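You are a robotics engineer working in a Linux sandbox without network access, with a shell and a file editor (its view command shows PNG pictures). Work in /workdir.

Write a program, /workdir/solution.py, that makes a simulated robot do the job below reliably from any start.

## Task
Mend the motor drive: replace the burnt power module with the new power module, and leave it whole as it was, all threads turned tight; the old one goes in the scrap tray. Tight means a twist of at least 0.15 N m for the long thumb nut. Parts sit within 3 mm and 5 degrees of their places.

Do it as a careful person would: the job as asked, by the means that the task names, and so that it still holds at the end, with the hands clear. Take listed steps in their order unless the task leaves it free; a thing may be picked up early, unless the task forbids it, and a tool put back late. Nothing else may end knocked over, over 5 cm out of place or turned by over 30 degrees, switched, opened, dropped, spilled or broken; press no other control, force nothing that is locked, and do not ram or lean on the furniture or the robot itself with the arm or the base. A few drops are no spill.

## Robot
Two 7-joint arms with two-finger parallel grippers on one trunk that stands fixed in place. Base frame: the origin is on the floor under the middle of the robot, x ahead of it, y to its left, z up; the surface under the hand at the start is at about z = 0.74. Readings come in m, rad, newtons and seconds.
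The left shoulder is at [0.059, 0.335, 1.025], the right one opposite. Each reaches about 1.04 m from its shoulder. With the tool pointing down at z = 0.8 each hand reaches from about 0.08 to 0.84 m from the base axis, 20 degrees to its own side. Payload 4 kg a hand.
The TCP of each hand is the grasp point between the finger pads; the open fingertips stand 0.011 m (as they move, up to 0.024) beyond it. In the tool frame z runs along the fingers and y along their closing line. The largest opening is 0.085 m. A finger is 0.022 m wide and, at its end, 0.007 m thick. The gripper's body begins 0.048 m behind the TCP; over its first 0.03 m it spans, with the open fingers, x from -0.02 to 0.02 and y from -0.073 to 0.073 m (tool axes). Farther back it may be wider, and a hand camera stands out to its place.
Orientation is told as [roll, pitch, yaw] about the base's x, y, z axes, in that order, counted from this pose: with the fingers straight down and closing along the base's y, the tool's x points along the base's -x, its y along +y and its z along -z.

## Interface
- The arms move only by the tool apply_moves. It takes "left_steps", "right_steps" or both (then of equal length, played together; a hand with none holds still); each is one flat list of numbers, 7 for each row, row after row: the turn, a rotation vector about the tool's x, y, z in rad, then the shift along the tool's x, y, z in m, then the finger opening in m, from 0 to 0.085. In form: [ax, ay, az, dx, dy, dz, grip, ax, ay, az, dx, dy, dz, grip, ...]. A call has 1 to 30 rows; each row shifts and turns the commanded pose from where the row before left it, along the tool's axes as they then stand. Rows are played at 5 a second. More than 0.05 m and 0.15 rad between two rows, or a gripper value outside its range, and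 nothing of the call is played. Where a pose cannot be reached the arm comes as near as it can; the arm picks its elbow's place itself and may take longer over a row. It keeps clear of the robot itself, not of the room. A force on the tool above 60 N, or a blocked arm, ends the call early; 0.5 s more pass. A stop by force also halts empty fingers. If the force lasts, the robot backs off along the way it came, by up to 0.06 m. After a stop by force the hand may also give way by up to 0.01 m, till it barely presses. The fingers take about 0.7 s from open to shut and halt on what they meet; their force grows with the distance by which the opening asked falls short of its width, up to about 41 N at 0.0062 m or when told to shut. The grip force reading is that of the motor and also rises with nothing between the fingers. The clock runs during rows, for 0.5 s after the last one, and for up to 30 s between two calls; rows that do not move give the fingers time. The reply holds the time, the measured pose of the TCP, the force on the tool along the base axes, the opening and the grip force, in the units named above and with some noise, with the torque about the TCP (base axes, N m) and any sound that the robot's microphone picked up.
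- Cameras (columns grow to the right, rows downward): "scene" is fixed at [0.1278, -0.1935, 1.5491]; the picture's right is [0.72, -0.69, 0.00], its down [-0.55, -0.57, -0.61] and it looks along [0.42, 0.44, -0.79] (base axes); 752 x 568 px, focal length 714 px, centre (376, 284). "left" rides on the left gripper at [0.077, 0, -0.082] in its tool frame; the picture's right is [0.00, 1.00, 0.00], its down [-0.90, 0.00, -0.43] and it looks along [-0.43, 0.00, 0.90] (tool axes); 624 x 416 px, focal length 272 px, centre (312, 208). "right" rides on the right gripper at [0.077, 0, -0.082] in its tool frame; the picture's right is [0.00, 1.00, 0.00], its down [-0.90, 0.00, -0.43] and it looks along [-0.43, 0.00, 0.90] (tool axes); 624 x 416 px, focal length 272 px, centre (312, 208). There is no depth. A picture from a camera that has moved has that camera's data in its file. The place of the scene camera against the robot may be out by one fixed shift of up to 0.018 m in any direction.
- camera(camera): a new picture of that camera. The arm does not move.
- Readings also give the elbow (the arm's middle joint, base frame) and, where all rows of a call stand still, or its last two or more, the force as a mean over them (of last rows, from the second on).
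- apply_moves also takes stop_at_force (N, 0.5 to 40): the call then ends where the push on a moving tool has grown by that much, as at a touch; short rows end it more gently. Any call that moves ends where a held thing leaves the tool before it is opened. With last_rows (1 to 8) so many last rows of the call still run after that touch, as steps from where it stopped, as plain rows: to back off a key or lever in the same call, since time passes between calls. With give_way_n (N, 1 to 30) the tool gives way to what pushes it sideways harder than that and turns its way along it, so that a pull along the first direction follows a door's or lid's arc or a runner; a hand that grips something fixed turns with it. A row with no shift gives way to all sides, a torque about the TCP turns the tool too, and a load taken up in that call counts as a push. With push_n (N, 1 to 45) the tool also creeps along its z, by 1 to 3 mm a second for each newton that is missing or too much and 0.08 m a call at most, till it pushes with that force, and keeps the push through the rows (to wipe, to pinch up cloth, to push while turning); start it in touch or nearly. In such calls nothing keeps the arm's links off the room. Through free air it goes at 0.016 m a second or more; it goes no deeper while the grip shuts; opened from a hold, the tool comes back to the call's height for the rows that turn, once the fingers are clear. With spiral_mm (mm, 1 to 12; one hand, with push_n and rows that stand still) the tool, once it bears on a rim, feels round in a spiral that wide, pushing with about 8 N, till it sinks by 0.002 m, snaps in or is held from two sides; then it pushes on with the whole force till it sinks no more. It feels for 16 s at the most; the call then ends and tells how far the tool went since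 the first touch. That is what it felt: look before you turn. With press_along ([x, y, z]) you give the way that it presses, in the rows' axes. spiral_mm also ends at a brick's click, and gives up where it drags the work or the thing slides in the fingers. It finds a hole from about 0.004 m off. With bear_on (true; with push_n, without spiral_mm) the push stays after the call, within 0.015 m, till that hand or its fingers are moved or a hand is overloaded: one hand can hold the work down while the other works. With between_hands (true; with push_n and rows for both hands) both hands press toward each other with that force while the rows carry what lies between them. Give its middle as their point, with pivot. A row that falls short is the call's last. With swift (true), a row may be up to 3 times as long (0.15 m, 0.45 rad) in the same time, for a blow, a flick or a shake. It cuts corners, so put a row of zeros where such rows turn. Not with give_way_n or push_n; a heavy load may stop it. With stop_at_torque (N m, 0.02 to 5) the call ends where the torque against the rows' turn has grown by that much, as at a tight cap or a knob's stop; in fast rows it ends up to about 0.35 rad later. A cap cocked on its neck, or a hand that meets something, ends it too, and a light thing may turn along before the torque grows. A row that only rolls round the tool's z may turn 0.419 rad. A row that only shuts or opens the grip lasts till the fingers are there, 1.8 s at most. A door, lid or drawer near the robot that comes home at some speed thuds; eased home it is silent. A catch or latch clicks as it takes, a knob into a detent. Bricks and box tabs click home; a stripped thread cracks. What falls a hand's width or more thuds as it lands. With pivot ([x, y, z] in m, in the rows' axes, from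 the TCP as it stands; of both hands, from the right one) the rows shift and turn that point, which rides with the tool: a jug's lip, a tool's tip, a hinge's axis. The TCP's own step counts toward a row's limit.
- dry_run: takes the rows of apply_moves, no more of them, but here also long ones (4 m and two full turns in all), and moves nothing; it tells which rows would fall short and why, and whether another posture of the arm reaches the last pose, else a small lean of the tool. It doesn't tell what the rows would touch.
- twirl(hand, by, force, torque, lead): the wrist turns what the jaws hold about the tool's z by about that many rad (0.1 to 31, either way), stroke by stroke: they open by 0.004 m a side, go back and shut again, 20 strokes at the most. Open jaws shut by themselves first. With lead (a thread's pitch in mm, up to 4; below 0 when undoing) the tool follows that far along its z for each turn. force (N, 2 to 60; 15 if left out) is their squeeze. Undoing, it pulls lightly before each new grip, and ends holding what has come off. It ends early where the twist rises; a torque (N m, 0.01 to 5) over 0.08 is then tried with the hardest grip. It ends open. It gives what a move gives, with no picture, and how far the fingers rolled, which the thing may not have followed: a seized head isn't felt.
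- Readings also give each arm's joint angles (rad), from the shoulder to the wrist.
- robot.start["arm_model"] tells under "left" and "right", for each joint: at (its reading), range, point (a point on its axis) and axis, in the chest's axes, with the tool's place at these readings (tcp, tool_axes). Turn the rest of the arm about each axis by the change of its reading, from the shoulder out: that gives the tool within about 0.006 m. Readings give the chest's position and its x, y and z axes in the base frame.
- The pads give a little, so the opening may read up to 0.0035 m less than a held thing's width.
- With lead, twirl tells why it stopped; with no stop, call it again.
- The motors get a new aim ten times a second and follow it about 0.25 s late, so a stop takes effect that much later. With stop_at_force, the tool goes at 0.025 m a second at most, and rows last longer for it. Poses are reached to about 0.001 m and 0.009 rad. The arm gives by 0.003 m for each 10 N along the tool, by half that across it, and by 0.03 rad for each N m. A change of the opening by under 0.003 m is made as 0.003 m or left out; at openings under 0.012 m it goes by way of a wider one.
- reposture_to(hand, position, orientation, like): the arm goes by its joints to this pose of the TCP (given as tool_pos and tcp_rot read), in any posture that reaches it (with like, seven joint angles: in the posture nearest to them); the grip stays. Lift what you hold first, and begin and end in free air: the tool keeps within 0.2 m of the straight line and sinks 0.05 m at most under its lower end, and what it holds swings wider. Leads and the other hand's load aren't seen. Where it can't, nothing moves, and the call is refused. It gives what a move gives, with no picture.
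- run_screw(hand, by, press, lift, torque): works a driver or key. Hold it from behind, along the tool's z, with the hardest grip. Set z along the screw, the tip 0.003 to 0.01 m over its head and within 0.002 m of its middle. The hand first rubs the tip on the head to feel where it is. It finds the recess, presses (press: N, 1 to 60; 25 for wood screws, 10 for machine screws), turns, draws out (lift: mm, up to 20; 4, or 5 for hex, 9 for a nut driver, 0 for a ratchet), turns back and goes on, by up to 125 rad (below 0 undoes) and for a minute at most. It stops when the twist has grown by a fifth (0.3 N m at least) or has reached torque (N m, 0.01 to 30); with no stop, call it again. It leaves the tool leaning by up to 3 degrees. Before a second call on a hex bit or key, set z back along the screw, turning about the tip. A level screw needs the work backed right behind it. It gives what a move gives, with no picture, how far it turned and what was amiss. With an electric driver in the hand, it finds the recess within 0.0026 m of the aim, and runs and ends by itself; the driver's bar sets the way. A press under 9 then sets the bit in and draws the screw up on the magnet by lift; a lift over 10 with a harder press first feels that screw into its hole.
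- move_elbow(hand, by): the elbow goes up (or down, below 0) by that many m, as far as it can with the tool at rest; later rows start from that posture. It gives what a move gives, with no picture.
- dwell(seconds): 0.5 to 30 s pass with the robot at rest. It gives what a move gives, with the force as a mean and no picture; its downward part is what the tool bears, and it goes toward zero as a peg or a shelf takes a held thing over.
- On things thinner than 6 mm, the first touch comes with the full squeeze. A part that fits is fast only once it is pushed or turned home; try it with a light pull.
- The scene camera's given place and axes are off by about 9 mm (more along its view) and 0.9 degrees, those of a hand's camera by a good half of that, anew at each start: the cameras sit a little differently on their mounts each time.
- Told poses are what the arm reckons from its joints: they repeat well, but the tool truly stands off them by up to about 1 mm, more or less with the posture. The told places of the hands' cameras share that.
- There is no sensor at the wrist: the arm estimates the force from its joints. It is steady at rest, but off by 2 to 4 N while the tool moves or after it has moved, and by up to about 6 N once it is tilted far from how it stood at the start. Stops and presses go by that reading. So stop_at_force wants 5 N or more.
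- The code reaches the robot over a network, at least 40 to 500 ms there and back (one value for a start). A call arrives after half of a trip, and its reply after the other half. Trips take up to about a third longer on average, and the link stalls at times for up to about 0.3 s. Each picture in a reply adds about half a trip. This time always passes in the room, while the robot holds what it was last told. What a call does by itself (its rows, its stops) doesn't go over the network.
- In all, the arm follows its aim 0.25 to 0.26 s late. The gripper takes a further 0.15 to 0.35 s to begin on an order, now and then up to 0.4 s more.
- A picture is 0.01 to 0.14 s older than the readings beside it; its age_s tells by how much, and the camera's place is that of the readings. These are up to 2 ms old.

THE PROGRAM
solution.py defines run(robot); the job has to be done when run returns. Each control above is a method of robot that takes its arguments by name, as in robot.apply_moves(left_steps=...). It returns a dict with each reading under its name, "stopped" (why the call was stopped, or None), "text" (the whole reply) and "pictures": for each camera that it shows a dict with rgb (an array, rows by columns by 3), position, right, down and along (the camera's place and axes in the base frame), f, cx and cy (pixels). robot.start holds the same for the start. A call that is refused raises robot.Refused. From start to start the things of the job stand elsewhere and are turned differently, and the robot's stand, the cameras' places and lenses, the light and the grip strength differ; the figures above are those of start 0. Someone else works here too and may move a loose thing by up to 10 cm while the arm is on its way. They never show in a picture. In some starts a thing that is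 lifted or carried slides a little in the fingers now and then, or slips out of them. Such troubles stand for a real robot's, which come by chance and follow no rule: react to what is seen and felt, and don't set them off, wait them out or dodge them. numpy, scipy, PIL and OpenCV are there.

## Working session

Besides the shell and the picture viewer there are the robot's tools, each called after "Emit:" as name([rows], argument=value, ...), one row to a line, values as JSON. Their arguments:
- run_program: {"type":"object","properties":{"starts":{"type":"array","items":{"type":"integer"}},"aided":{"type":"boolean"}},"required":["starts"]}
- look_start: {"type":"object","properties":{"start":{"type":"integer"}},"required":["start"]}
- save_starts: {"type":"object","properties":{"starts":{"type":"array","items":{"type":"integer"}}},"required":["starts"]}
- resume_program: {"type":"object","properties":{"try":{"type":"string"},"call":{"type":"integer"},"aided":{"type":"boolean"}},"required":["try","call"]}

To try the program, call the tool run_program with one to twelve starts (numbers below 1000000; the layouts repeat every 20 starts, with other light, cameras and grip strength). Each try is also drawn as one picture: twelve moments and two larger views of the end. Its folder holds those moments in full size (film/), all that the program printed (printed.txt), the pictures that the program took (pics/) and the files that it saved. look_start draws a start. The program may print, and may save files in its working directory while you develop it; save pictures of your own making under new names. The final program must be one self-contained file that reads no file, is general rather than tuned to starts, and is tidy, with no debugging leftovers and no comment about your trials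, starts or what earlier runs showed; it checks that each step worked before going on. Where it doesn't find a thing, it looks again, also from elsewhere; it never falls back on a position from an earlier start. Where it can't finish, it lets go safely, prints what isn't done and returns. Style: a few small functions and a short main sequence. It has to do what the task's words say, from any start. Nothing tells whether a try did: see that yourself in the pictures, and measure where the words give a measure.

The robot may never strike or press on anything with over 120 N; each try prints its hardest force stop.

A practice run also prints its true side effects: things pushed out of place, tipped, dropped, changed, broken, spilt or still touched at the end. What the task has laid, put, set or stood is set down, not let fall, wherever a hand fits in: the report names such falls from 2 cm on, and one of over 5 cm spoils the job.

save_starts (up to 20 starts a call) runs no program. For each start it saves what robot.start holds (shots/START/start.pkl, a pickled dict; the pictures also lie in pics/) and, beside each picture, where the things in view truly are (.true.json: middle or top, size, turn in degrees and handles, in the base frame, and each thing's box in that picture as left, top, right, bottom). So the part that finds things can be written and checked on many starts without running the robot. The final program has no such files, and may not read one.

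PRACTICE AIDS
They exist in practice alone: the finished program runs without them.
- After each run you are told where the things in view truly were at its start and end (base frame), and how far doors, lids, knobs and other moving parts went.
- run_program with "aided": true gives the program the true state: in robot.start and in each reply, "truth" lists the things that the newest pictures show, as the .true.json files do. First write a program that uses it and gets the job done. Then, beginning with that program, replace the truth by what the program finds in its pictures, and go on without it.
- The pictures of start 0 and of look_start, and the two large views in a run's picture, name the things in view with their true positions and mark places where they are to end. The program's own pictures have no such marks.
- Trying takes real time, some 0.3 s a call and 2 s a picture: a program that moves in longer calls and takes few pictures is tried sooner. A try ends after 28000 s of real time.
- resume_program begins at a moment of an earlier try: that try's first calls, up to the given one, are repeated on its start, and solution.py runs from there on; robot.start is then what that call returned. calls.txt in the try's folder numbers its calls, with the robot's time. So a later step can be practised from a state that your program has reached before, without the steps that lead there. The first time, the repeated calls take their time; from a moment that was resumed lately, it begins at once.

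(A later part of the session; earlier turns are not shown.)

Emit:
run_program(starts=[72,73,74,75,76,77,78,79,81,85,89,91], aided=true)

```text
start 72: the program ran to its end; ended at 1557 s after 641 calls; force stops 0; side effects: none; picture: runs/023_start72/film.png
truly, at the start (base frame, m): motor drive base middle [0.501, 0.121, 0.764], turned -103.0 degrees; new power module middle [0.56, -0.036, 0.749], turned -76.0 degrees; module cooler middle [0.501, 0.121, 0.788], turned -103.0 degrees; long thumb nut middle [0.511, 0.164, 0.796], turned -103.0 degrees; long thumb nut middle [0.491, 0.079, 0.796], turned -103.0 degrees; scrap top [0.699, 0.251, 0.744], turned -69.0 degrees; scrap tray middle [0.699, 0.251, 0.754], turned -69.0 degrees; radio module middle [0.631, 0.475, 0.749], turned -90.0 degrees; four-pole plug middle [0.626, 0.535, 0.751], turned -90.0 degrees; clip-in fan middle [0.701, 0.465, 0.749], turned -90.0 degrees
truly, at the end (base frame, m): motor drive base middle [0.498, 0.122, 0.764], turned -104.0 degrees; module cooler middle [0.498, 0.122, 0.787], turned -104.0 degrees; long thumb nut middle [0.509, 0.165, 0.796], turned -13.0 degrees; long thumb nut middle [0.488, 0.079, 0.796], turned -93.0 degrees; burnt power module middle [0.698, 0.251, 0.753], turned -69.0 degrees; scrap top [0.699, 0.251, 0.744], turned -69.0 degrees; red patch lead middle [0.563, -0.416, 0.743]; four-pole plug middle [0.626, 0.535, 0.751], turned -90.0 degrees; radio module middle [0.631, 0.475, 0.749], turned -90.0 degrees; yellow patch lead middle [0.563, -0.312, 0.743]; three-pole plug middle [0.691, 0.535, 0.751], turned -90.0 degrees; clip-in fan middle [0.701, 0.465, 0.749], turned -90.0 degrees; node chassis middle [0.65, 0.66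, 0.761], turned -90.0 degrees; yellow patch plug middle [0.672, -0.288, 0.746], turned -90.0 degrees; stub antenna middle [0.746, 0.557, 0.772], turned 90.0 degrees; brass thumb nut middle [0.745, 0.595, 0.755], turned 90.0 degrees

start 73: the program ran to its end; ended at 1415 s after 512 calls; force stops 0; side effects: none; picture: runs/023_start73/film.png
truly, at the start (base frame, m): motor drive base middle [0.539, -0.026, 0.764], turned -88.0 degrees; new power module middle [0.457, -0.189, 0.749], turned -89.0 degrees; module cooler middle [0.539, -0.026, 0.788], turned -88.0 degrees; long thumb nut middle [0.537, 0.018, 0.796], turned -88.0 degrees; long thumb nut middle [0.54, -0.07, 0.796], turned -88.0 degrees; burnt power module middle [0.539, -0.026, 0.764], turned -88.0 degrees; scrap top [0.356, 0.033, 0.744], turned 97.0 degrees; scrap tray middle [0.356, 0.033, 0.754], turned 97.0 degrees; yellow patch plug middle [0.523, -0.388, 0.746], turned -90.0 degrees; yellow patch lead middle [0.414, -0.412, 0.743]; yellow patch plug middle [0.523, -0.436, 0.746], turned -90.0 degrees; red patch plug middle [0.523, -0.492, 0.746], turned -90.0 degrees; radio module middle [0.48, 0.375, 0.749], turned -90.0 degrees; clip-in fan middle [0.55, 0.365, 0.749], turned -90.0 degrees; motor drive leaflet middle [0.815, 0.081, 0.873], turned -93.0 degrees; red patch lead middle [0.414, -0.516, 0.743]
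truly, at the end (base frame, m): motor drive base middle [0.538, -0.027, 0.764], turned -88.0 degrees; new power module middle [0.538, -0.028, 0.764], turned -88.0 degrees; module cooler middle [0.538, -0.027, 0.787], turned -88.0 degrees; long thumb nut middle [0.536, 0.016, 0.796], turned -80.0 degrees; long thumb nut middle [0.54, -0.071, 0.796], turned 177.0 degrees; burnt power module middle [0.357, 0.033, 0.753], turned -173.0 degrees; scrap top [0.356, 0.033, 0.744], turned 97.0 degrees; four-pole plug middle [0.475, 0.435, 0.751], turned -90.0 degrees; red patch lead middle [0.414, -0.516, 0.743]; yellow patch lead middle [0.414, -0.412, 0.743]; red patch plug middle [0.523, -0.492, 0.746], turned -90.0 degrees; yellow patch plug middle [0.523, -0.436, 0.746], turned -90.0 degrees; radio module middle [0.48, 0.375, 0.749], turned -90.0 degrees; red patch plug middle [0.523, -0.54, 0.746], turned -90.0 degrees; three-pole plug middle [0.54, 0.435, 0.751], turned -90.0 degrees; yellow patch plug middle [0.523, -0.388, 0.746], turned -90.0 degrees
[76] Trying again: the thumb nut slipped out of the fingers.
[206] Trying again: the thumb nut is not where it was.

start 74: the program ran to its end; ended at 1408 s after 444 calls; force stops 0; side effects: none; picture: runs/023_start74/film.png
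truly, at the start (base frame, m): motor drive base middle [0.49, 0.097, 0.764], turned -57.0 degrees; new power module middle [0.595, -0.154, 0.749], turned -85.0 degrees; module cooler middle [0.49, 0.097, 0.788], turned -57.0 degrees; long thumb nut middle [0.466, 0.134, 0.796], turned -57.0 degrees; long thumb nut middle [0.514, 0.06, 0.796], turned -57.0 degrees; burnt power module middle [0.49, 0.097, 0.764], turned -57.0 degrees; scrap top [0.724, 0.208, 0.744], turned -79.0 degrees; radio module middle [0.631, 0.425, 0.749], turned -90.0 degrees; four-pole plug middle [0.626, 0.485, 0.751], turned -90.0 degrees; clip-in fan middle [0.701, 0.415, 0.749], turned -90.0 degrees; scrap tray middle [0.724, 0.208, 0.754], turned -79.0 degrees; three-pole plug middle [0.691, 0.485, 0.751], turned -90.0 degrees; yellow patch lead middle [0.563, -0.362, 0.743]
truly, at the end (base frame, m): motor drive base middle [0.49, 0.098, 0.764], turned -56.0 degrees; new power module middle [0.49, 0.098, 0.764], turned -56.0 degrees; module cooler middle [0.489, 0.098, 0.787], turned -56.0 degrees; long thumb nut middle [0.514, 0.061, 0.796], turned -129.0 degrees; long thumb nut middle [0.465, 0.134, 0.796], turned -108.0 degrees; burnt power module middle [0.725, 0.207, 0.753], turned 101.0 degrees; scrap top [0.724, 0.208, 0.744], turned -79.0 degrees; red patch lead middle [0.563, -0.466, 0.743]; yellow patch lead middle [0.563, -0.362, 0.743]; four-pole plug middle [0.626, 0.485, 0.751], turned -90.0 degrees; radio module middle [0.631, 0.425, 0.749], turned -90.0 degrees; three-pole plug middle [0.691, 0.485, 0.751], turned -90.0 degrees; node chassis middle [0.65, 0.61, 0.761], turned -90.0 degrees; clip-in fan middle [0.701, 0.415, 0.749], turned -90.0 degrees; stub antenna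 middle [0.746, 0.507, 0.772], turned 90.0 degrees; brass thumb nut middle [0.745, 0.545, 0.755], turned 90.0 degrees

start 75: the program ran to its end; ended at 1615 s after 507 calls; force stops 0; side effects: none; picture: runs/023_start75/film.png
truly, at the start (base frame, m): motor drive base middle [0.662, 0.056, 0.764], turned -119.0 degrees; new power module middle [0.584, -0.067, 0.749], turned -98.0 degrees; module cooler middle [0.662, 0.056, 0.788], turned -119.0 degrees; long thumb nut middle [0.684, 0.094, 0.796], turned -119.0 degrees; long thumb nut middle [0.641, 0.017, 0.796], turned -119.0 degrees; burnt power module middle [0.662, 0.056, 0.764], turned -119.0 degrees; scrap top [0.539, 0.284, 0.744], turned -80.0 degrees; scrap tray middle [0.539, 0.284, 0.754], turned -80.0 degrees; yellow patch lead middle [0.513, -0.312, 0.743]; yellow patch plug middle [0.623, -0.288, 0.746], turned -90.0 degrees; radio module middle [0.58, 0.475, 0.749], turned -90.0 degrees; yellow patch plug middle [0.623, -0.336, 0.746], turned -90.0 degrees; clip-in fan middle [0.65, 0.465, 0.749], turned -90.0 degrees; red patch lead middle [0.514, -0.416, 0.743]; four-pole plug middle [0.575, 0.535, 0.751], turned -90.0 degrees; red patch plug middle [0.623, -0.392, 0.746], turned -90.0 degrees
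truly, at the end (base frame, m): motor drive base middle [0.662, 0.056, 0.764], turned -119.0 degrees; module cooler middle [0.663, 0.056, 0.787], turned -120.0 degrees; long thumb nut middle [0.684, 0.094, 0.796], turned -96.0 degrees; long thumb nut middle [0.641, 0.018, 0.796], turned -109.0 degrees; burnt power module middle [0.538, 0.283, 0.753], turned -170.0 degrees; scrap top [0.539, 0.284, 0.744], turned -80.0 degrees; red patch lead middle [0.514, -0.416, 0.743]; radio module middle [0.58, 0.475, 0.749], turned -90.0 degrees; four-pole plug middle [0.575, 0.535, 0.751], turned -90.0 degrees; yellow patch lead middle [0.513, -0.312, 0.743]; red patch plug middle [0.623, -0.44, 0.746], turned -90.0 degrees; red patch plug middle [0.623, -0.392, 0.746], turned -90.0 degrees; three-pole plug middle [0.64, 0.535, 0.751], turned -90.0 degrees; clip-in fan middle [0.65, 0.465, 0.749], turned -90.0 degrees; scrap tray middle [0.539, 0.284, 0.754], turned -80.0 degrees; yellow patch plug middle [0.623, -0.336, 0.746], turned -90.0 degrees
[178] Trying again: the new power module slipped out of the fingers.

start 76: the program ran to its end; ended at 1301 s after 439 calls; force stops 0; side effects: none; picture: runs/023_start76/film.png
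truly, at the start (base frame, m): motor drive base middle [0.46, -0.097, 0.764], turned -59.0 degrees; new power module middle [0.547, -0.293, 0.749], turned -85.0 degrees; module cooler middle [0.46, -0.097, 0.788], turned -59.0 degrees; long thumb nut middle [0.438, -0.059, 0.796], turned -59.0 degrees; long thumb nut middle [0.483, -0.135, 0.796], turned -59.0 degrees; burnt power module middle [0.46, -0.097, 0.764], turned -59.0 degrees; scrap top [0.483, 0.1, 0.744], turned -95.0 degrees; scrap tray middle [0.483, 0.1, 0.754], turned -95.0 degrees; yellow patch lead middle [0.464, -0.462, 0.743]; yellow patch plug middle [0.573, -0.438, 0.746], turned -90.0 degrees; yellow patch plug middle [0.573, -0.486, 0.746], turned -90.0 degrees; radio module middle [0.53, 0.325, 0.749], turned -90.0 degrees; red patch lead middle [0.464, -0.566, 0.743]; red patch plug middle [0.573, -0.542, 0.746], turned -90.0 degrees; clip-in fan middle [0.6, 0.315, 0.749], turned -90.0 degrees; motor drive leaflet middle [0.78, -0.079, 0.873], turned -88.0 degrees
truly, at the end (base frame, m): motor drive base middle [0.46, -0.098, 0.764], turned -60.0 degrees; new power module middle [0.46, -0.097, 0.764], turned -60.0 degrees; module cooler middle [0.46, -0.098, 0.787], turned -60.0 degrees; long thumb nut middle [0.438, -0.06, 0.796], turned 156.0 degrees; long thumb nut middle [0.482, -0.136, 0.796], turned -122.0 degrees; burnt power module middle [0.483, 0.098, 0.753], turned 85.0 degrees; scrap top [0.483, 0.1, 0.744], turned -95.0 degrees; yellow patch lead middle [0.464, -0.462, 0.743]; red patch lead middle [0.464, -0.566, 0.743]; four-pole plug middle [0.525, 0.385, 0.751], turned -90.0 degrees; yellow patch plug middle [0.573, -0.486, 0.746], turned -90.0 degrees; yellow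 patch plug middle [0.573, -0.438, 0.746], turned -90.0 degrees; red patch plug middle [0.573, -0.542, 0.746], turned -90.0 degrees; radio module middle [0.53, 0.325, 0.749], turned -90.0 degrees; stub antenna middle [0.645, 0.407, 0.772], turned 90.0 degrees; brass thumb nut middle [0.645, 0.445, 0.755], turned 90.0 degrees
[174] Trying again: the new power module does not sit in its place.

start 77: the program ran to its end; ended at 1529 s after 503 calls; force stops 0; side effects: none; picture: runs/023_start77/film.png
truly, at the start (base frame, m): motor drive base middle [0.458, 0.035, 0.764], turned -115.0 degrees; new power module middle [0.518, -0.112, 0.749], turned -57.0 degrees; module cooler middle [0.458, 0.035, 0.788], turned -115.0 degrees; long thumb nut middle [0.477, 0.075, 0.796], turned -115.0 degrees; long thumb nut middle [0.44, -0.005, 0.796], turned -115.0 degrees; burnt power module middle [0.458, 0.035, 0.764], turned -115.0 degrees; scrap top [0.559, 0.248, 0.744], turned -66.0 degrees; scrap tray middle [0.559, 0.248, 0.754], turned -66.0 degrees; radio module middle [0.581, 0.425, 0.749], turned -90.0 degrees; clip-in fan middle [0.651, 0.415, 0.749], turned -90.0 degrees; four-pole plug middle [0.576, 0.485, 0.751], turned -90.0 degrees; yellow patch lead middle [0.513, -0.362, 0.743]; three-pole plug middle [0.641, 0.485, 0.751], turned -90.0 degrees; yellow patch plug middle [0.622, -0.338, 0.746], turned -90.0 degrees; stub antenna middle [0.696, 0.507, 0.772], turned 90.0 degrees
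truly, at the end (base frame, m): motor drive base middle [0.456, 0.035, 0.764], turned -115.0 degrees; new power module middle [0.457, 0.036, 0.764], turned -115.0 degrees; module cooler middle [0.456, 0.035, 0.788], turned -116.0 degrees; long thumb nut middle [0.437, -0.004, 0.797], turned -8.0 degrees; burnt power module middle [0.558, 0.248, 0.753], turned 25.0 degrees; red patch lead middle [0.513, -0.466, 0.743]; yellow patch lead middle [0.513, -0.362, 0.743]; radio module middle [0.581, 0.425, 0.749], turned -90.0 degrees; red patch plug middle [0.622, -0.49, 0.746], turned -90.0 degrees; red patch plug middle [0.622, -0.442, 0.746], turned -90.0 degrees; green patch plug middle [0.623, -0.544, 0.746], turned -90.0 degrees; yellow patch plug middle [0.622, -0.386, 0.746], turned -90.0 degrees; clip-in fan middle [0.651, 0.415, 0.749], turned -90.0 degrees; yellow patch plug middle [0.622, -0.338, 0.746], turned -90.0 degrees; scrap tray middle [0.559, 0.248, 0.754], turned -66.0 degrees

start 78: the program ran to its end; ended at 1498 s after 656 calls; force stops 0; side effects: none; picture: runs/023_start78/film.png
truly, at the start (base frame, m): motor drive base middle [0.586, -0.013, 0.764], turned -154.0 degrees; new power module middle [0.399, -0.155, 0.749], turned -100.0 degrees; module cooler middle [0.586, -0.012, 0.788], turned -154.0 degrees; long thumb nut middle [0.626, 0.007, 0.796], turned -154.0 degrees; long thumb nut middle [0.547, -0.032, 0.796], turned -154.0 degrees; burnt power module middle [0.586, -0.013, 0.764], turned -154.0 degrees; scrap top [0.576, 0.16, 0.744], turned -96.0 degrees; yellow patch plug middle [0.573, -0.338, 0.746], turned -90.0 degrees; scrap tray middle [0.576, 0.16, 0.754], turned -96.0 degrees; yellow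 patch lead middle [0.464, -0.362, 0.743]; yellow patch plug middle [0.573, -0.386, 0.746], turned -90.0 degrees; radio module middle [0.53, 0.425, 0.749], turned -90.0 degrees; clip-in fan middle [0.6, 0.415, 0.749], turned -90.0 degrees; red patch plug middle [0.573, -0.442, 0.746], turned -90.0 degrees; red patch lead middle [0.464, -0.466, 0.743]; four-pole plug middle [0.525, 0.485, 0.751], turned -90.0 degrees
truly, at the end (base frame, m): motor drive base middle [0.586, -0.012, 0.764], turned -155.0 degrees; module cooler middle [0.586, -0.011, 0.787], turned -155.0 degrees; long thumb nut middle [0.626, 0.007, 0.796], turned 119.0 degrees; long thumb nut middle [0.546, -0.03, 0.796], turned -45.0 degrees; burnt power module middle [0.576, 0.16, 0.753], turned 175.0 degrees; scrap top [0.576, 0.16, 0.744], turned -96.0 degrees; red patch lead middle [0.464, -0.466, 0.743]; four-pole plug middle [0.525, 0.485, 0.751], turned -90.0 degrees; radio module middle [0.53, 0.425, 0.749], turned -90.0 degrees; yellow patch lead middle [0.464, -0.362, 0.743]; red patch plug middle [0.573, -0.49, 0.746], turned -90.0 degrees; red patch plug middle [0.573, -0.442, 0.746], turned -90.0 degrees; green patch plug middle [0.573, -0.544, 0.746], turned -90.0 degrees; three-pole plug middle [0.59, 0.485, 0.751], turned -90.0 degrees; yellow patch plug middle [0.573, -0.386, 0.746], turned -90.0 degrees; clip-in fan middle [0.6, 0.415, 0.749], turned -90.0 degrees

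start 79: the program ran to its end; ended at 1402 s after 408 calls; force stops 0; side effects: none; picture: runs/023_start79/film.png
truly, at the start (base frame, m): motor drive base middle [0.353, -0.021, 0.764], turned -114.0 degrees; new power module middle [0.336, -0.197, 0.749], turned -103.0 degrees; module cooler middle [0.353, -0.021, 0.788], turned -114.0 degrees; long thumb nut middle [0.371, 0.019, 0.796], turned -114.0 degrees; long thumb nut middle [0.336, -0.061, 0.796], turned -114.0 degrees; scrap top [0.591, 0.028, 0.744], turned -100.0 degrees; yellow patch plug middle [0.523, -0.388, 0.746], turned -90.0 degrees; yellow patch plug middle [0.523, -0.436, 0.746], turned -90.0 degrees; yellow patch lead middle [0.414, -0.412, 0.743]; red patch plug middle [0.523, -0.492, 0.746], turned -90.0 degrees; scrap tray middle [0.591, 0.028, 0.754], turned -100.0 degrees; red patch plug middle [0.523, -0.54, 0.746], turned -90.0 degrees; clip-in fan middle [0.55, 0.365, 0.749], turned -90.0 degrees; red patch lead middle [0.414, -0.516, 0.743]; radio module middle [0.48, 0.375, 0.749], turned -90.0 degrees; motor drive leaflet middle [0.834, 0.053, 0.873], turned -79.0 degrees
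truly, at the end (base frame, m): motor drive base middle [0.352, -0.02, 0.764], turned -115.0 degrees; new power module middle [0.352, -0.02, 0.764], turned -115.0 degrees; module cooler middle [0.352, -0.02, 0.787], turned -115.0 degrees; long thumb nut middle [0.333, -0.06, 0.796], turned 1.0 degrees; long thumb nut middle [0.37, 0.02, 0.796], turned 0.0 degrees; burnt power module middle [0.591, 0.029, 0.753], turned -100.0 degrees; scrap top [0.591, 0.028, 0.744], turned -100.0 degrees; four-pole plug middle [0.475, 0.435, 0.751], turned -90.0 degrees; red patch lead middle [0.414, -0.516, 0.743]; yellow patch lead middle [0.414, -0.412, 0.743]; red patch plug middle [0.523, -0.492, 0.746], turned -90.0 degrees; yellow patch plug middle [0.523, -0.436, 0.746], turned -90.0 degrees; red patch plug middle [0.523, -0.54, 0.746], turned -90.0 degrees; radio module middle [0.48, 0.375, 0.749], turned -90.0 degrees; node chassis middle [0.5, 0.56, 0.761], turned -90.0 degrees; three-pole plug middle [0.54, 0.435, 0.751], turned -90.0 degrees

start 81: the program ran to its end; ended at 1336 s after 403 calls; force stops 0; side effects: none; picture: runs/023_start81/film.png
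truly, at the start (base frame, m): motor drive base middle [0.643, -0.081, 0.764], turned -142.0 degrees; new power module middle [0.498, -0.183, 0.749], turned -85.0 degrees; module cooler middle [0.643, -0.081, 0.788], turned -142.0 degrees; long thumb nut middle [0.677, -0.054, 0.796], turned -142.0 degrees; long thumb nut middle [0.608, -0.109, 0.796], turned -142.0 degrees; burnt power module middle [0.643, -0.081, 0.764], turned -142.0 degrees; scrap top [0.383, 0.062, 0.744], turned 166.0 degrees; scrap tray middle [0.383, 0.062, 0.754], turned 166.0 degrees; radio module middle [0.53, 0.375, 0.749], turned -90.0 degrees; clip-in fan middle [0.6, 0.365, 0.749], turned -90.0 degrees; yellow patch plug middle [0.573, -0.388, 0.746], turned -90.0 degrees; yellow patch lead middle [0.464, -0.412, 0.743]; yellow patch plug middle [0.573, -0.436, 0.746], turned -90.0 degrees; four-pole plug middle [0.525, 0.435, 0.751], turned -90.0 degrees; three-pole plug middle [0.59, 0.435, 0.751], turned -90.0 degrees; motor drive leaflet middle [0.857, -0.042, 0.873], turned -93.0 degrees
truly, at the end (base frame, m): motor drive base middle [0.642, -0.081, 0.764], turned -143.0 degrees; new power module middle [0.641, -0.081, 0.764], turned -143.0 degrees; module cooler middle [0.641, -0.081, 0.787], turned -142.0 degrees; long thumb nut middle [0.677, -0.054, 0.796], turned 172.0 degrees; burnt power module middle [0.382, 0.061, 0.753], turned -104.0 degrees; scrap top [0.383, 0.062, 0.744], turned 166.0 degrees; red patch lead middle [0.464, -0.516, 0.743]; yellow patch lead middle [0.464, -0.412, 0.743]; red patch plug middle [0.573, -0.492, 0.746], turned -90.0 degrees; yellow patch plug middle [0.573, -0.436, 0.746], turned -90.0 degrees; red patch plug middle [0.573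, -0.54, 0.746], turned -90.0 degrees; yellow patch plug middle [0.573, -0.388, 0.746], turned -90.0 degrees

start 85: the program ran to its end; ended at 1368 s after 468 calls; force stops 0; side effects: none; picture: runs/023_start85/film.png
truly, at the start (base frame, m): motor drive base middle [0.61, -0.017, 0.764], turned -113.0 degrees; new power module middle [0.481, -0.153, 0.749], turned -103.0 degrees; module cooler middle [0.61, -0.017, 0.788], turned -113.0 degrees; long thumb nut middle [0.627, 0.023, 0.796], turned -113.0 degrees; long thumb nut middle [0.593, -0.058, 0.796], turned -113.0 degrees; burnt power module middle [0.61, -0.017, 0.764], turned -113.0 degrees; scrap top [0.557, 0.231, 0.744], turned -89.0 degrees; scrap tray middle [0.557, 0.231, 0.754], turned -89.0 degrees; radio module middle [0.531, 0.425, 0.749], turned -90.0 degrees; clip-in fan middle [0.601, 0.415, 0.749], turned -90.0 degrees; four-pole plug middle [0.526, 0.485, 0.751], turned -90.0 degrees; three-pole plug middle [0.591, 0.485, 0.751], turned -90.0 degrees; yellow patch lead middle [0.463, -0.362, 0.743]; stub antenna middle [0.646, 0.507, 0.772], turned 90.0 degrees; yellow patch plug middle [0.572, -0.338, 0.746], turned -90.0 degrees; motor drive leaflet middle [0.886, 0.089, 0.873], turned -78.0 degrees
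truly, at the end (base frame, m): motor drive base middle [0.609, -0.017, 0.764], turned -113.0 degrees; module cooler middle [0.61, -0.017, 0.788], turned -113.0 degrees; long thumb nut middle [0.626, 0.024, 0.796], turned -95.0 degrees; long thumb nut middle [0.592, -0.058, 0.797], turned -23.0 degrees; burnt power module middle [0.558, 0.23, 0.753], turned -179.0 degrees; scrap top [0.557, 0.231, 0.744], turned -89.0 degrees; red patch lead middle [0.463, -0.466, 0.743]; four-pole plug middle [0.526, 0.485, 0.751], turned -90.0 degrees; radio module middle [0.531, 0.425, 0.749], turned -90.0 degrees; yellow patch lead middle [0.463, -0.362, 0.743]; red patch plug middle [0.572, -0.49, 0.746], turned -90.0 degrees; red patch plug middle [0.572, -0.442, 0.746], turned -90.0 degrees; green patch plug middle [0.573, -0.544, 0.746], turned -90.0 degrees; three-pole plug middle [0.591, 0.485, 0.751], turned -90.0 degrees; yellow patch plug middle [0.572, -0.386, 0.746], turned -90.0 degrees; node chassis middle [0.55, 0.61, 0.761], turned -90.0 degrees
[193] Trying again: the cooler is not where it was.

start 89: the program ran to its end; ended at 1462 s after 431 calls; force stops 0; side effects: none; picture: runs/023_start89/film.png
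truly, at the start (base frame, m): motor drive base middle [0.612, 0.071, 0.764], turned -122.0 degrees; new power module middle [0.486, -0.085, 0.749], turned -84.0 degrees; module cooler middle [0.612, 0.071, 0.788], turned -122.0 degrees; long thumb nut middle [0.635, 0.108, 0.796], turned -122.0 degrees; long thumb nut middle [0.588, 0.034, 0.796], turned -122.0 degrees; burnt power module middle [0.612, 0.071, 0.764], turned -122.0 degrees; scrap top [0.424, 0.088, 0.744], turned -101.0 degrees; yellow patch plug middle [0.572, -0.238, 0.746], turned -90.0 degrees; yellow patch lead middle [0.463, -0.262, 0.743]; yellow patch plug middle [0.572, -0.286, 0.746], turned -90.0 degrees; scrap tray middle [0.424, 0.088, 0.754], turned -101.0 degrees; red patch plug middle [0.572, -0.342, 0.746], turned -90.0 degrees; red patch lead middle [0.463, -0.366, 0.743]; red patch plug middle [0.572, -0.39, 0.746], turned -90.0 degrees; green patch plug middle [0.573, -0.444, 0.746], turned -90.0 degrees; radio module middle [0.531, 0.525, 0.749], turned -90.0 degrees
truly, at the end (base frame, m): motor drive base middle [0.611, 0.07, 0.764], turned -124.0 degrees; new power module middle [0.611, 0.07, 0.764], turned -124.0 degrees; module cooler middle [0.611, 0.07, 0.788], turned -124.0 degrees; long thumb nut middle [0.636, 0.106, 0.796], turned -119.0 degrees; long thumb nut middle [0.586, 0.034, 0.797], turned -152.0 degrees; burnt power module middle [0.423, 0.088, 0.753], turned 169.0 degrees; scrap top [0.424, 0.088, 0.744], turned -101.0 degrees; radio module middle [0.531, 0.525, 0.749], turned -90.0 degrees; red patch lead middle [0.463, -0.366, 0.743]; green patch plug middle [0.573, -0.444, 0.746], turned -90.0 degrees; red patch plug middle [0.572, -0.39, 0.746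], turned -90.0 degrees; clip-in fan middle [0.601, 0.515, 0.749], turned -90.0 degrees; red patch plug middle [0.572, -0.342, 0.746], turned -90.0 degrees; yellow patch lead middle [0.463, -0.262, 0.743]; yellow patch plug middle [0.572, -0.286, 0.746], turned -90.0 degrees; yellow patch plug middle [0.572, -0.238, 0.746], turned -90.0 degrees

start 91: the program ran to its end; ended at 1422 s after 448 calls; force stops 0; side effects: none; picture: runs/023_start91/film.png
truly, at the start (base frame, m): motor drive base middle [0.399, 0.015, 0.764], turned -95.0 degrees; new power module middle [0.502, -0.195, 0.749], turned -80.0 degrees; module cooler middle [0.399, 0.015, 0.788], turned -95.0 degrees; long thumb nut middle [0.403, 0.059, 0.796], turned -95.0 degrees; long thumb nut middle [0.396, -0.029, 0.796], turned -95.0 degrees; burnt power module middle [0.399, 0.015, 0.764], turned -95.0 degrees; scrap top [0.438, 0.229, 0.744], turned -119.0 degrees; scrap tray middle [0.438, 0.229, 0.754], turned -119.0 degrees; yellow patch plug middle [0.522, -0.338, 0.746], turned -90.0 degrees; yellow patch plug middle [0.522, -0.386, 0.746], turned -90.0 degrees; yellow patch lead middle [0.413, -0.362, 0.743]; radio module middle [0.481, 0.425, 0.749], turned -90.0 degrees; clip-in fan middle [0.551, 0.415, 0.749], turned -90.0 degrees; red patch plug middle [0.522, -0.442, 0.746], turned -90.0 degrees; four-pole plug middle [0.476, 0.485, 0.751], turned -90.0 degrees; three-pole plug middle [0.541, 0.485, 0.751], turned -90.0 degrees
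truly, at the end (base frame, m): motor drive base middle [0.399, 0.014, 0.764], turned -95.0 degrees; new power module middle [0.399, 0.014, 0.764], turned -96.0 degrees; module cooler middle [0.4, 0.015, 0.788], turned -95.0 degrees; long thumb nut middle [0.395, -0.03, 0.796], turned -76.0 degrees; long thumb nut middle [0.403, 0.058, 0.797], turned -4.0 degrees; burnt power module middle [0.437, 0.229, 0.753], turned -29.0 degrees; scrap top [0.438, 0.229, 0.744], turned -119.0 degrees; four-pole plug middle [0.476, 0.485, 0.751], turned -90.0 degrees; red patch lead middle [0.413, -0.466, 0.743]; radio module middle [0.481, 0.425, 0.749], turned -90.0 degrees; red patch plug middle [0.522, -0.49, 0.746], turned -90.0 degrees; red patch plug middle [0.522, -0.442, 0.746], turned -90.0 degrees; three-pole plug middle [0.541, 0.485, 0.751], turned -90.0 degrees; green patch plug middle [0.523, -0.544, 0.746], turned -90.0 degrees; yellow patch lead middle [0.413, -0.362, 0.743]; yellow patch plug middle [0.522, -0.386, 0.746], turned -90.0 degrees
```

```bash
cd /workdir; for s in 72 73 74 75 76 77 78 79 81 85 89 91; do echo "== $s"; grep -h "TOTAL\|PRINT\|heard" runs/023_start$s/dev.txt | grep -v "twirl 16" | sed 's/ apply_moves.*heard/ heard/' | cut -c1-330; done
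```

```text
== 72
[244  971.4] TOTAL twirl 7.3 7.3  0 {0: 2161} [([0.773, 0.802], 0)] -104.0
[287 1191.5] TOTAL twirl 7.2 7.2  1 {0: 2161, 1: 2164} [([0.774, 0.802], 0)] -104.0
[329 1233.6] TOTAL wring 0.27 0 {0: 2208, 1: 2164} [([0.773, 0.802], 0)] -104.0
[363 1269.0] TOTAL wring 0.39 0 {0: 2220, 1: 2164} [([0.773, 0.802], 0)] -104.0
[392 1299.1] TOTAL wring 0.36 1 {0: 2220, 1: 2196} [([0.773, 0.802], 0)] -104.0
[417 1325.1] TOTAL wring 0.34 0 {0: 2221, 1: 2196} [([0.773, 0.802], 0)] -104.0
[468 1376.1] TOTAL up 0.23(4.8) 0.19(4.8) 0.19(4.8) -0.03(4.5) -0.12(4.0) -0.03(3.5) 0.17(3.2) 0.35(3.2) 0.37(3.2) 0.41(3.5) 0.36(3.5) 0.38(3.5) 0.41(4.5) 0.36(4.5) 0.23(4.8) 0.31(4.8) 0.22(4.8) 0.16(4.8) 0.08(4.8) 0.12(4.5) 1 {0: 2221, 1: 2213} [([0.773, 0.801], 0)] -104.0
[511 1420.0] TOTAL up 0.04(4.0) -0.21(3.5) 0.21(3.2) 0.32(3.5) 0.44(4.0) 0.36(4.5) 0.35(4.8) 0.26(4.8) 0.33(4.8) 0.06(4.8) 0.16(4.8) 0.00(4.5) -0.03(4.0) 0.09(3.2) 0.52(3.2) 0.52(4.0) 0.34(4.5) 0.26(4.5) 0.37(4.8) 0.24(4.8) 0 {0: 2224, 1: 2214} [([0.773, 0.801], 0)] -104.0
[554 1463.8] TOTAL up 0.43(3.5) 0.46(4.0) 0.39(4.5) 0.45(4.8) 0.27(4.8) 0.25(4.8) 0.07(4.8) 0.17(4.8) 0.07(4.5) 0.01(4.0) 0.09(3.2) 0.38(3.2) 0.47(3.5) 0.27(4.0) 0.18(4.5) 0.21(4.8) 0.14(4.8) 0.11(4.8) 0.11(4.8) 0.12(4.8) 1 {0: 2224, 1: 2218} [([0.773, 0.801], 0)] -104.0
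[597 1507.5] TOTAL up 0.10(4.5) 0.18(4.0) 0.05(3.2) 0.29(3.2) 0.47(3.5) 0.40(4.0) 0.27(4.5) 0.23(4.8) 0.33(4.8) 0.25(4.8) 0.27(4.8) 0.22(4.5) 0.19(4.0) 0.16(3.5) 0.17(3.2) 0.44(3.5) 0.27(4.0) 0.18(4.5) 0.29(4.8) 0.22(4.8) 0 {0: 2227, 1: 2218} [([0.773, 0.801], 0)] -104.0
[639 1549.8] TOTAL up 0.22(3.2) 0.38(3.5) 0.40(4.0) 0.22(4.5) 0.16(4.8) 0.08(4.8) 0.06(4.8) 0.04(4.8) -0.04(4.8) 0.11(4.5) 0.01(4.0) 0.07(3.2) 0.38(3.2) 0.54(3.5) 0.38(4.0) 0.15(4.5) 0.32(4.8) 0.35(4.8) 0.28(4.8) 0.05(4.8) 1 {0: 2227, 1: 2221} [([0.773, 0.801], 0)] -104.0
== 73
[ 76  383.7] PRINT Trying again: the thumb nut slipped out of the fingers.
[206  743.1] PRINT Trying again: the thumb nut is not where it was.
[315 1073.6] TOTAL twirl 7.0 7.0  0 {0: 2160} [([0.773, 0.802], 0)] -88.0
[364 1285.2] TOTAL twirl 8.1 8.1  1 {0: 2159, 1: 2157} [([0.774, 0.802], 0)] -88.0
[406 1323.5] TOTAL wring 0.29 0 {0: 2206, 1: 2157} [([0.773, 0.802], 0)] -88.0
[439 1351.8] TOTAL wring 0.35 0 {0: 2218, 1: 2157} [([0.773, 0.802], 0)] -88.0
[476 1382.0] TOTAL wring 0.44 1 {0: 2217, 1: 2211} [([0.773, 0.801], 0)] -88.0
[500 1402.6] TOTAL wring 0.41 0 {0: 2219, 1: 2211} [([0.773, 0.801], 0)] -88.0
== 74
[262 1038.8] TOTAL twirl 6.5 6.5  1 {1: 2160} [([0.773, 0.802], 0)] -55.0
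[305 1250.6] TOTAL twirl 6.3 6.3  0 {0: 2172, 1: 2160} [([0.774, 0.802], 0)] -56.0
[347 1299.4] TOTAL wring 0.24 1 {0: 2172, 1: 2205} [([0.773, 0.802], 0)] -56.0
[371 1327.2] TOTAL wring 0.34 1 {0: 2172, 1: 2207} [([0.773, 0.802], 0)] -56.0
[408 1367.0] TOTAL wring 0.43 0 {0: 2202, 1: 2207} [([0.773, 0.802], 0)] -56.0
[432 1394.4] TOTAL wring 0.39 1 {0: 2202, 1: 2209} [([0.773, 0.802], 0)] -56.0
== 75
[178  800.2] PRINT Trying again: the new power module slipped out of the fingers.
[300 1182.1] TOTAL twirl 8.1 8.1  0 {0: 2166} [([0.773, 0.802], 0)] -119.0
[348 1413.0] TOTAL twirl 7.9 7.9  1 {0: 2166, 1: 2158} [([0.774, 0.802], 0)] -119.0
[390 1467.1] TOTAL wring 0.35 0 {0: 2221, 1: 2158} [([0.773, 0.802], 0)] -119.0
[431 1517.3] TOTAL wring 0.32 1 {0: 2221, 1: 2204} [([0.773, 0.802], 0)] -119.0
[464 1558.5] TOTAL wring 0.37 1 {0: 2221, 1: 2216} [([0.773, 0.801], 0)] -119.0
[495 1596.7] TOTAL wring 0.42 0 {0: 2222, 1: 2216} [([0.773, 0.801], 0)] -119.0
== 76
[174  695.0] PRINT Trying again: the new power module does not sit in its place.
[247  947.2] TOTAL twirl 7.4 7.4  0 {0: 2156} [([0.773, 0.802], 0)] -59.0
[290 1162.7] TOTAL twirl 10.5 10.5  1 {0: 2156, 1: 2164} [([0.774, 0.802], 0)] -60.0
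[328 1197.6] TOTAL wring 0.41 0 {0: 2213, 1: 2164} [([0.773, 0.802], 0)] -60.0
[369 1234.5] TOTAL wring 0.32 1 {0: 2213, 1: 2217} [([0.773, 0.801], 0)] -60.0
[400 1261.1] TOTAL wring 0.41 1 {0: 2213, 1: 2219} [([0.773, 0.801], 0)] -60.0
[427 1288.2] TOTAL wring 0.39 0 {0: 2216, 1: 2219} [([0.773, 0.801], 0)] -60.0
== 77
[248 1020.6] TOTAL twirl 7.3 7.3  0 {0: 2160} [([0.773, 0.802], 0)] -115.0
[293 1254.4] TOTAL twirl 10.3 10.3  1 {0: 2160, 1: 2175} [([0.774, 0.802], 0)] -115.0
[335 1301.2] TOTAL wring 0.35 0 {0: 2222, 1: 2174} [([0.773, 0.802], 0)] -116.0
[375 1347.4] TOTAL wring 0.34 1 {0: 2222, 1: 2215} [([0.773, 0.801], 0)] -116.0
[405 1383.0] TOTAL wring 0.37 0 {0: 2223, 1: 2215} [([0.773, 0.801], 0)] -116.0
[456 1441.8] TOTAL undo -0.28(3.7) -0.25(3.7) -0.25(3.7) -0.23(3.7) -0.28(3.7) -0.17(3.7) -0.17(3.7) -0.10(3.7) -0.08(3.7) -0.09(3.7) -0.07(3.7) -0.11(3.7) -0.12(3.7) -0.10(3.0) -0.10(3.0) -0.11(3.0) -0.14(3.0) -0.08(3.0) -0.01(3.0) -0.10(3.0) 0 {0: 2144, 1: 2216} [([0.773, 0.802], 0)] -115.0
[501 1522.6] TOTAL undo -0.08(3.0) -0.09(3.0) 0.00(3.0) 0.07(3.0) 0.08(3.0) 0.10(3.0) 0.09(3.0) 0.04(3.0) 0.08(3.0) 0.02(3.0) 0.03(3.0) -0.01(3.0) 0.06(3.0) 0.08(3.0) 0.07(3.0) 0.03(3.0) 0.00(3.0) 0.03(3.0) 0.01(3.0) -0.03(3.0) 1 {0: 2158, 1: 2135} [([0.774, 0.802], 0)] -115.0
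== 78
[248  970.0] TOTAL twirl 8.6 8.6  0 {0: 2176} [([0.773, 0.802], 0)] -154.0
[303 1185.1] TOTAL twirl 8.3 8.3  1 {0: 2175, 1: 2150} [([0.773, 0.802], 0)] -155.0
[345 1224.4] TOTAL wring 0.32 0 {0: 2222, 1: 2150} [([0.773, 0.802], 0)] -155.0
[369 1246.7] TOTAL wring 0.37 0 {0: 2228, 1: 2151} [([0.773, 0.802], 0)] -155.0
[407 1279.1] TOTAL wring 0.36 1 {0: 2228, 1: 2212} [([0.773, 0.802], 0)] -155.0
[431 1300.9] TOTAL wring 0.37 0 {0: 2229, 1: 2212} [([0.773, 0.802], 0)] -155.0
[482 1344.4] TOTAL up 0.01(4.3) -0.18(3.6) 0.02(3.2) 0.44(3.2) 0.49(3.2) 0.42(3.2) 0.52(3.6) 0.59(3.6) 0.69(3.6) 0.58(3.6) 0.58(3.9) 0.48(4.3) 0.55(4.9) 0.26(4.9) 0.14(4.9) 0.37(4.9) 0.03(4.9) 0.22(4.3) 0.13(3.9) 0.19(3.2) 1 {0: 2229, 1: 2236} [([0.773, 0.801], 0)] -155.0
[525 1381.7] TOTAL up 0.22(3.2) 0.52(3.6) 0.57(3.6) 0.61(3.9) 0.45(4.3) 0.42(4.9) 0.33(4.9) 0.29(4.9) 0.34(4.9) 0.12(4.3) 0.09(4.3) 0.06(3.6) 0.01(3.2) 0.50(3.2) 0.67(3.9) 0.46(4.3) 0.33(4.3) 0.62(4.9) 0.44(4.9) 0.27(4.9) 0 {0: 2236, 1: 2236} [([0.773, 0.801], 0)] -155.0
[568 1418.1] TOTAL up 0.30(4.3) 0.30(4.9) 0.28(4.9) 0.42(4.9) 0.23(4.9) 0.14(4.9) -0.02(4.3) 0.04(3.6) 0.27(3.2) 0.37(3.2) 0.55(3.6) 0.45(4.3) 0.23(4.3) 0.44(4.9) 0.29(4.9) 0.39(4.9) 0.04(4.9) 0.00(4.3) 0.07(3.9) -0.08(3.6) 1 {0: 2236, 1: 2239} [([0.773, 0.801], 0)] -155.0
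[611 1455.1] TOTAL up -0.13(3.9) 0.08(3.2) 0.29(3.2) 0.51(3.6) 0.59(3.9) 0.53(4.3) 0.40(4.9) 0.22(4.9) 0.21(4.9) 0.10(4.9) 0.14(4.3) -0.01(4.3) -0.28(3.6) 0.05(3.2) 0.47(3.2) 0.64(3.9) 0.60(4.3) 0.52(4.3) 0.34(4.9) 0.45(4.9) 0 {0: 2239, 1: 2239} [([0.773, 0.801], 0)] -155.0
[654 1492.6] TOTAL up 0.56(3.9) 0.45(4.3) 0.34(4.9) 0.26(4.9) 0.05(4.9) 0.14(4.9) 0.07(4.3) 0.08(3.9) -0.20(3.6) 0.25(3.2) 0.57(3.6) 0.51(3.9) 0.32(4.3) 0.34(4.9) 0.27(4.9) 0.21(4.9) 0.14(4.9) 0.15(4.9) -0.08(4.3) -0.01(3.9) 1 {0: 2239, 1: 2242} [([0.773, 0.801], 0)] -155.0
== 79
[251 1032.7] TOTAL twirl 8.3 8.3  1 {1: 2160} [([0.773, 0.802], 0)] -114.0
[299 1258.7] TOTAL twirl 5.7 5.7  0 {0: 2160, 1: 2160} [([0.774, 0.802], 0)] -115.0
[335 1308.4] TOTAL wring 0.38 1 {0: 2160, 1: 2204} [([0.773, 0.802], 0)] -115.0
[367 1348.2] TOTAL wring 0.35 0 {0: 2203, 1: 2204} [([0.773, 0.802], 0)] -115.0
[396 1385.0] TOTAL wring 0.37 1 {0: 2203, 1: 2223} [([0.773, 0.802], 0)] -115.0
== 81
[243  992.7] TOTAL twirl 9.3 9.3  1 {1: 2172} [([0.773, 0.802], 0)] -143.0
[286 1212.4] TOTAL twirl 9.4 9.4  0 {0: 2160, 1: 2172} [([0.774, 0.802], 0)] -143.0
[326 1256.4] TOTAL wring 0.35 1 {0: 2160, 1: 2222} [([0.773, 0.802], 0)] -143.0
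[361 1291.6] TOTAL wring 0.35 0 {0: 2205, 1: 2222} [([0.773, 0.802], 0)] -143.0
[391 1322.3] TOTAL wring 0.40 1 {0: 2205, 1: 2229} [([0.773, 0.802], 0)] -143.0
== 85
[193  719.2] PRINT Trying again: the cooler is not where it was.
[267  998.3] TOTAL twirl 7.9 7.9  0 {0: 2161} [([0.773, 0.802], 0)] -113.0
[313 1209.0] TOTAL twirl 5.7 5.7  1 {0: 2161, 1: 2160} [([0.774, 0.802], 0)] -113.0
[347 1247.6] TOTAL wring 0.34 0 {0: 2205, 1: 2160} [([0.773, 0.802], 0)] -113.0
[388 1289.2] TOTAL wring 0.35 1 {0: 2205, 1: 2205} [([0.773, 0.802], 0)] -113.0
[419 1321.5] TOTAL wring 0.35 0 {0: 2210, 1: 2205} [([0.773, 0.801], 0)] -113.0
[466 1363.0] TOTAL undo -0.24(3.9) -0.22(3.9) -0.27(3.9) -0.21(3.9) -0.10(3.9) -0.05(3.9) -0.03(3.9) -0.05(3.9) -0.12(3.1) -0.11(3.1) -0.09(3.1) -0.04(3.1) -0.15(3.1) -0.11(3.1) -0.07(3.1) -0.09(3.1) 1 {0: 2210, 1: 2137} [([0.773, 0.802], 0)] -113.0
== 89
[241 1037.0] TOTAL twirl 8.1 8.1  0 {0: 2159} [([0.773, 0.802], 0)] -122.0
[284 1257.1] TOTAL twirl 5.7 5.7  1 {0: 2159, 1: 2159} [([0.774, 0.802], 0)] -122.0
[326 1311.2] TOTAL wring 0.15 0 {0: 2207, 1: 2159} [([0.773, 0.802], 0)] -122.0
[330 1332.2] TOTAL twirl 14.0 2.0 the twist at 0 {0: 2312, 1: 2159} [([0.773, 0.802], 0)] -124.0
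[364 1375.4] TOTAL wring 0.35 0 {0: 2312, 1: 2159} [([0.773, 0.802], 0)] -124.0
[395 1413.0] TOTAL wring 0.37 1 {0: 2312, 1: 2166} [([0.773, 0.802], 0)] -124.0
[419 1443.1] TOTAL wring 0.37 0 {0: 2312, 1: 2166} [([0.773, 0.802], 0)] -124.0
== 91
[247 1017.6] TOTAL twirl 8.1 8.1  1 {1: 2167} [([0.773, 0.802], 0)] -95.0
[296 1252.9] TOTAL twirl 6.6 6.6  0 {0: 2161, 1: 2167} [([0.774, 0.802], 0)] -95.0
[337 1296.5] TOTAL wring 0.35 1 {0: 2161, 1: 2219} [([0.773, 0.802], 0)] -95.0
[368 1331.0] TOTAL wring 0.39 0 {0: 2201, 1: 2219} [([0.773, 0.802], 0)] -95.0
[399 1365.8] TOTAL wring 0.45 1 {0: 2201, 1: 2226} [([0.773, 0.802], 0)] -95.0
[446 1416.1] TOTAL undo -0.21(3.2) -0.12(3.2) -0.09(3.2) -0.11(3.2) -0.21(3.2) -0.10(3.2) 0.05(3.2) -0.12(3.2) -0.18(3.2) -0.17(3.2) -0.10(3.2) -0.04(3.2) -0.21(3.2) -0.18(3.2) -0.10(3.2) -0.15(3.2) 0 {0: 2137, 1: 2226} [([0.773, 0.802], 0)] -95.0
```

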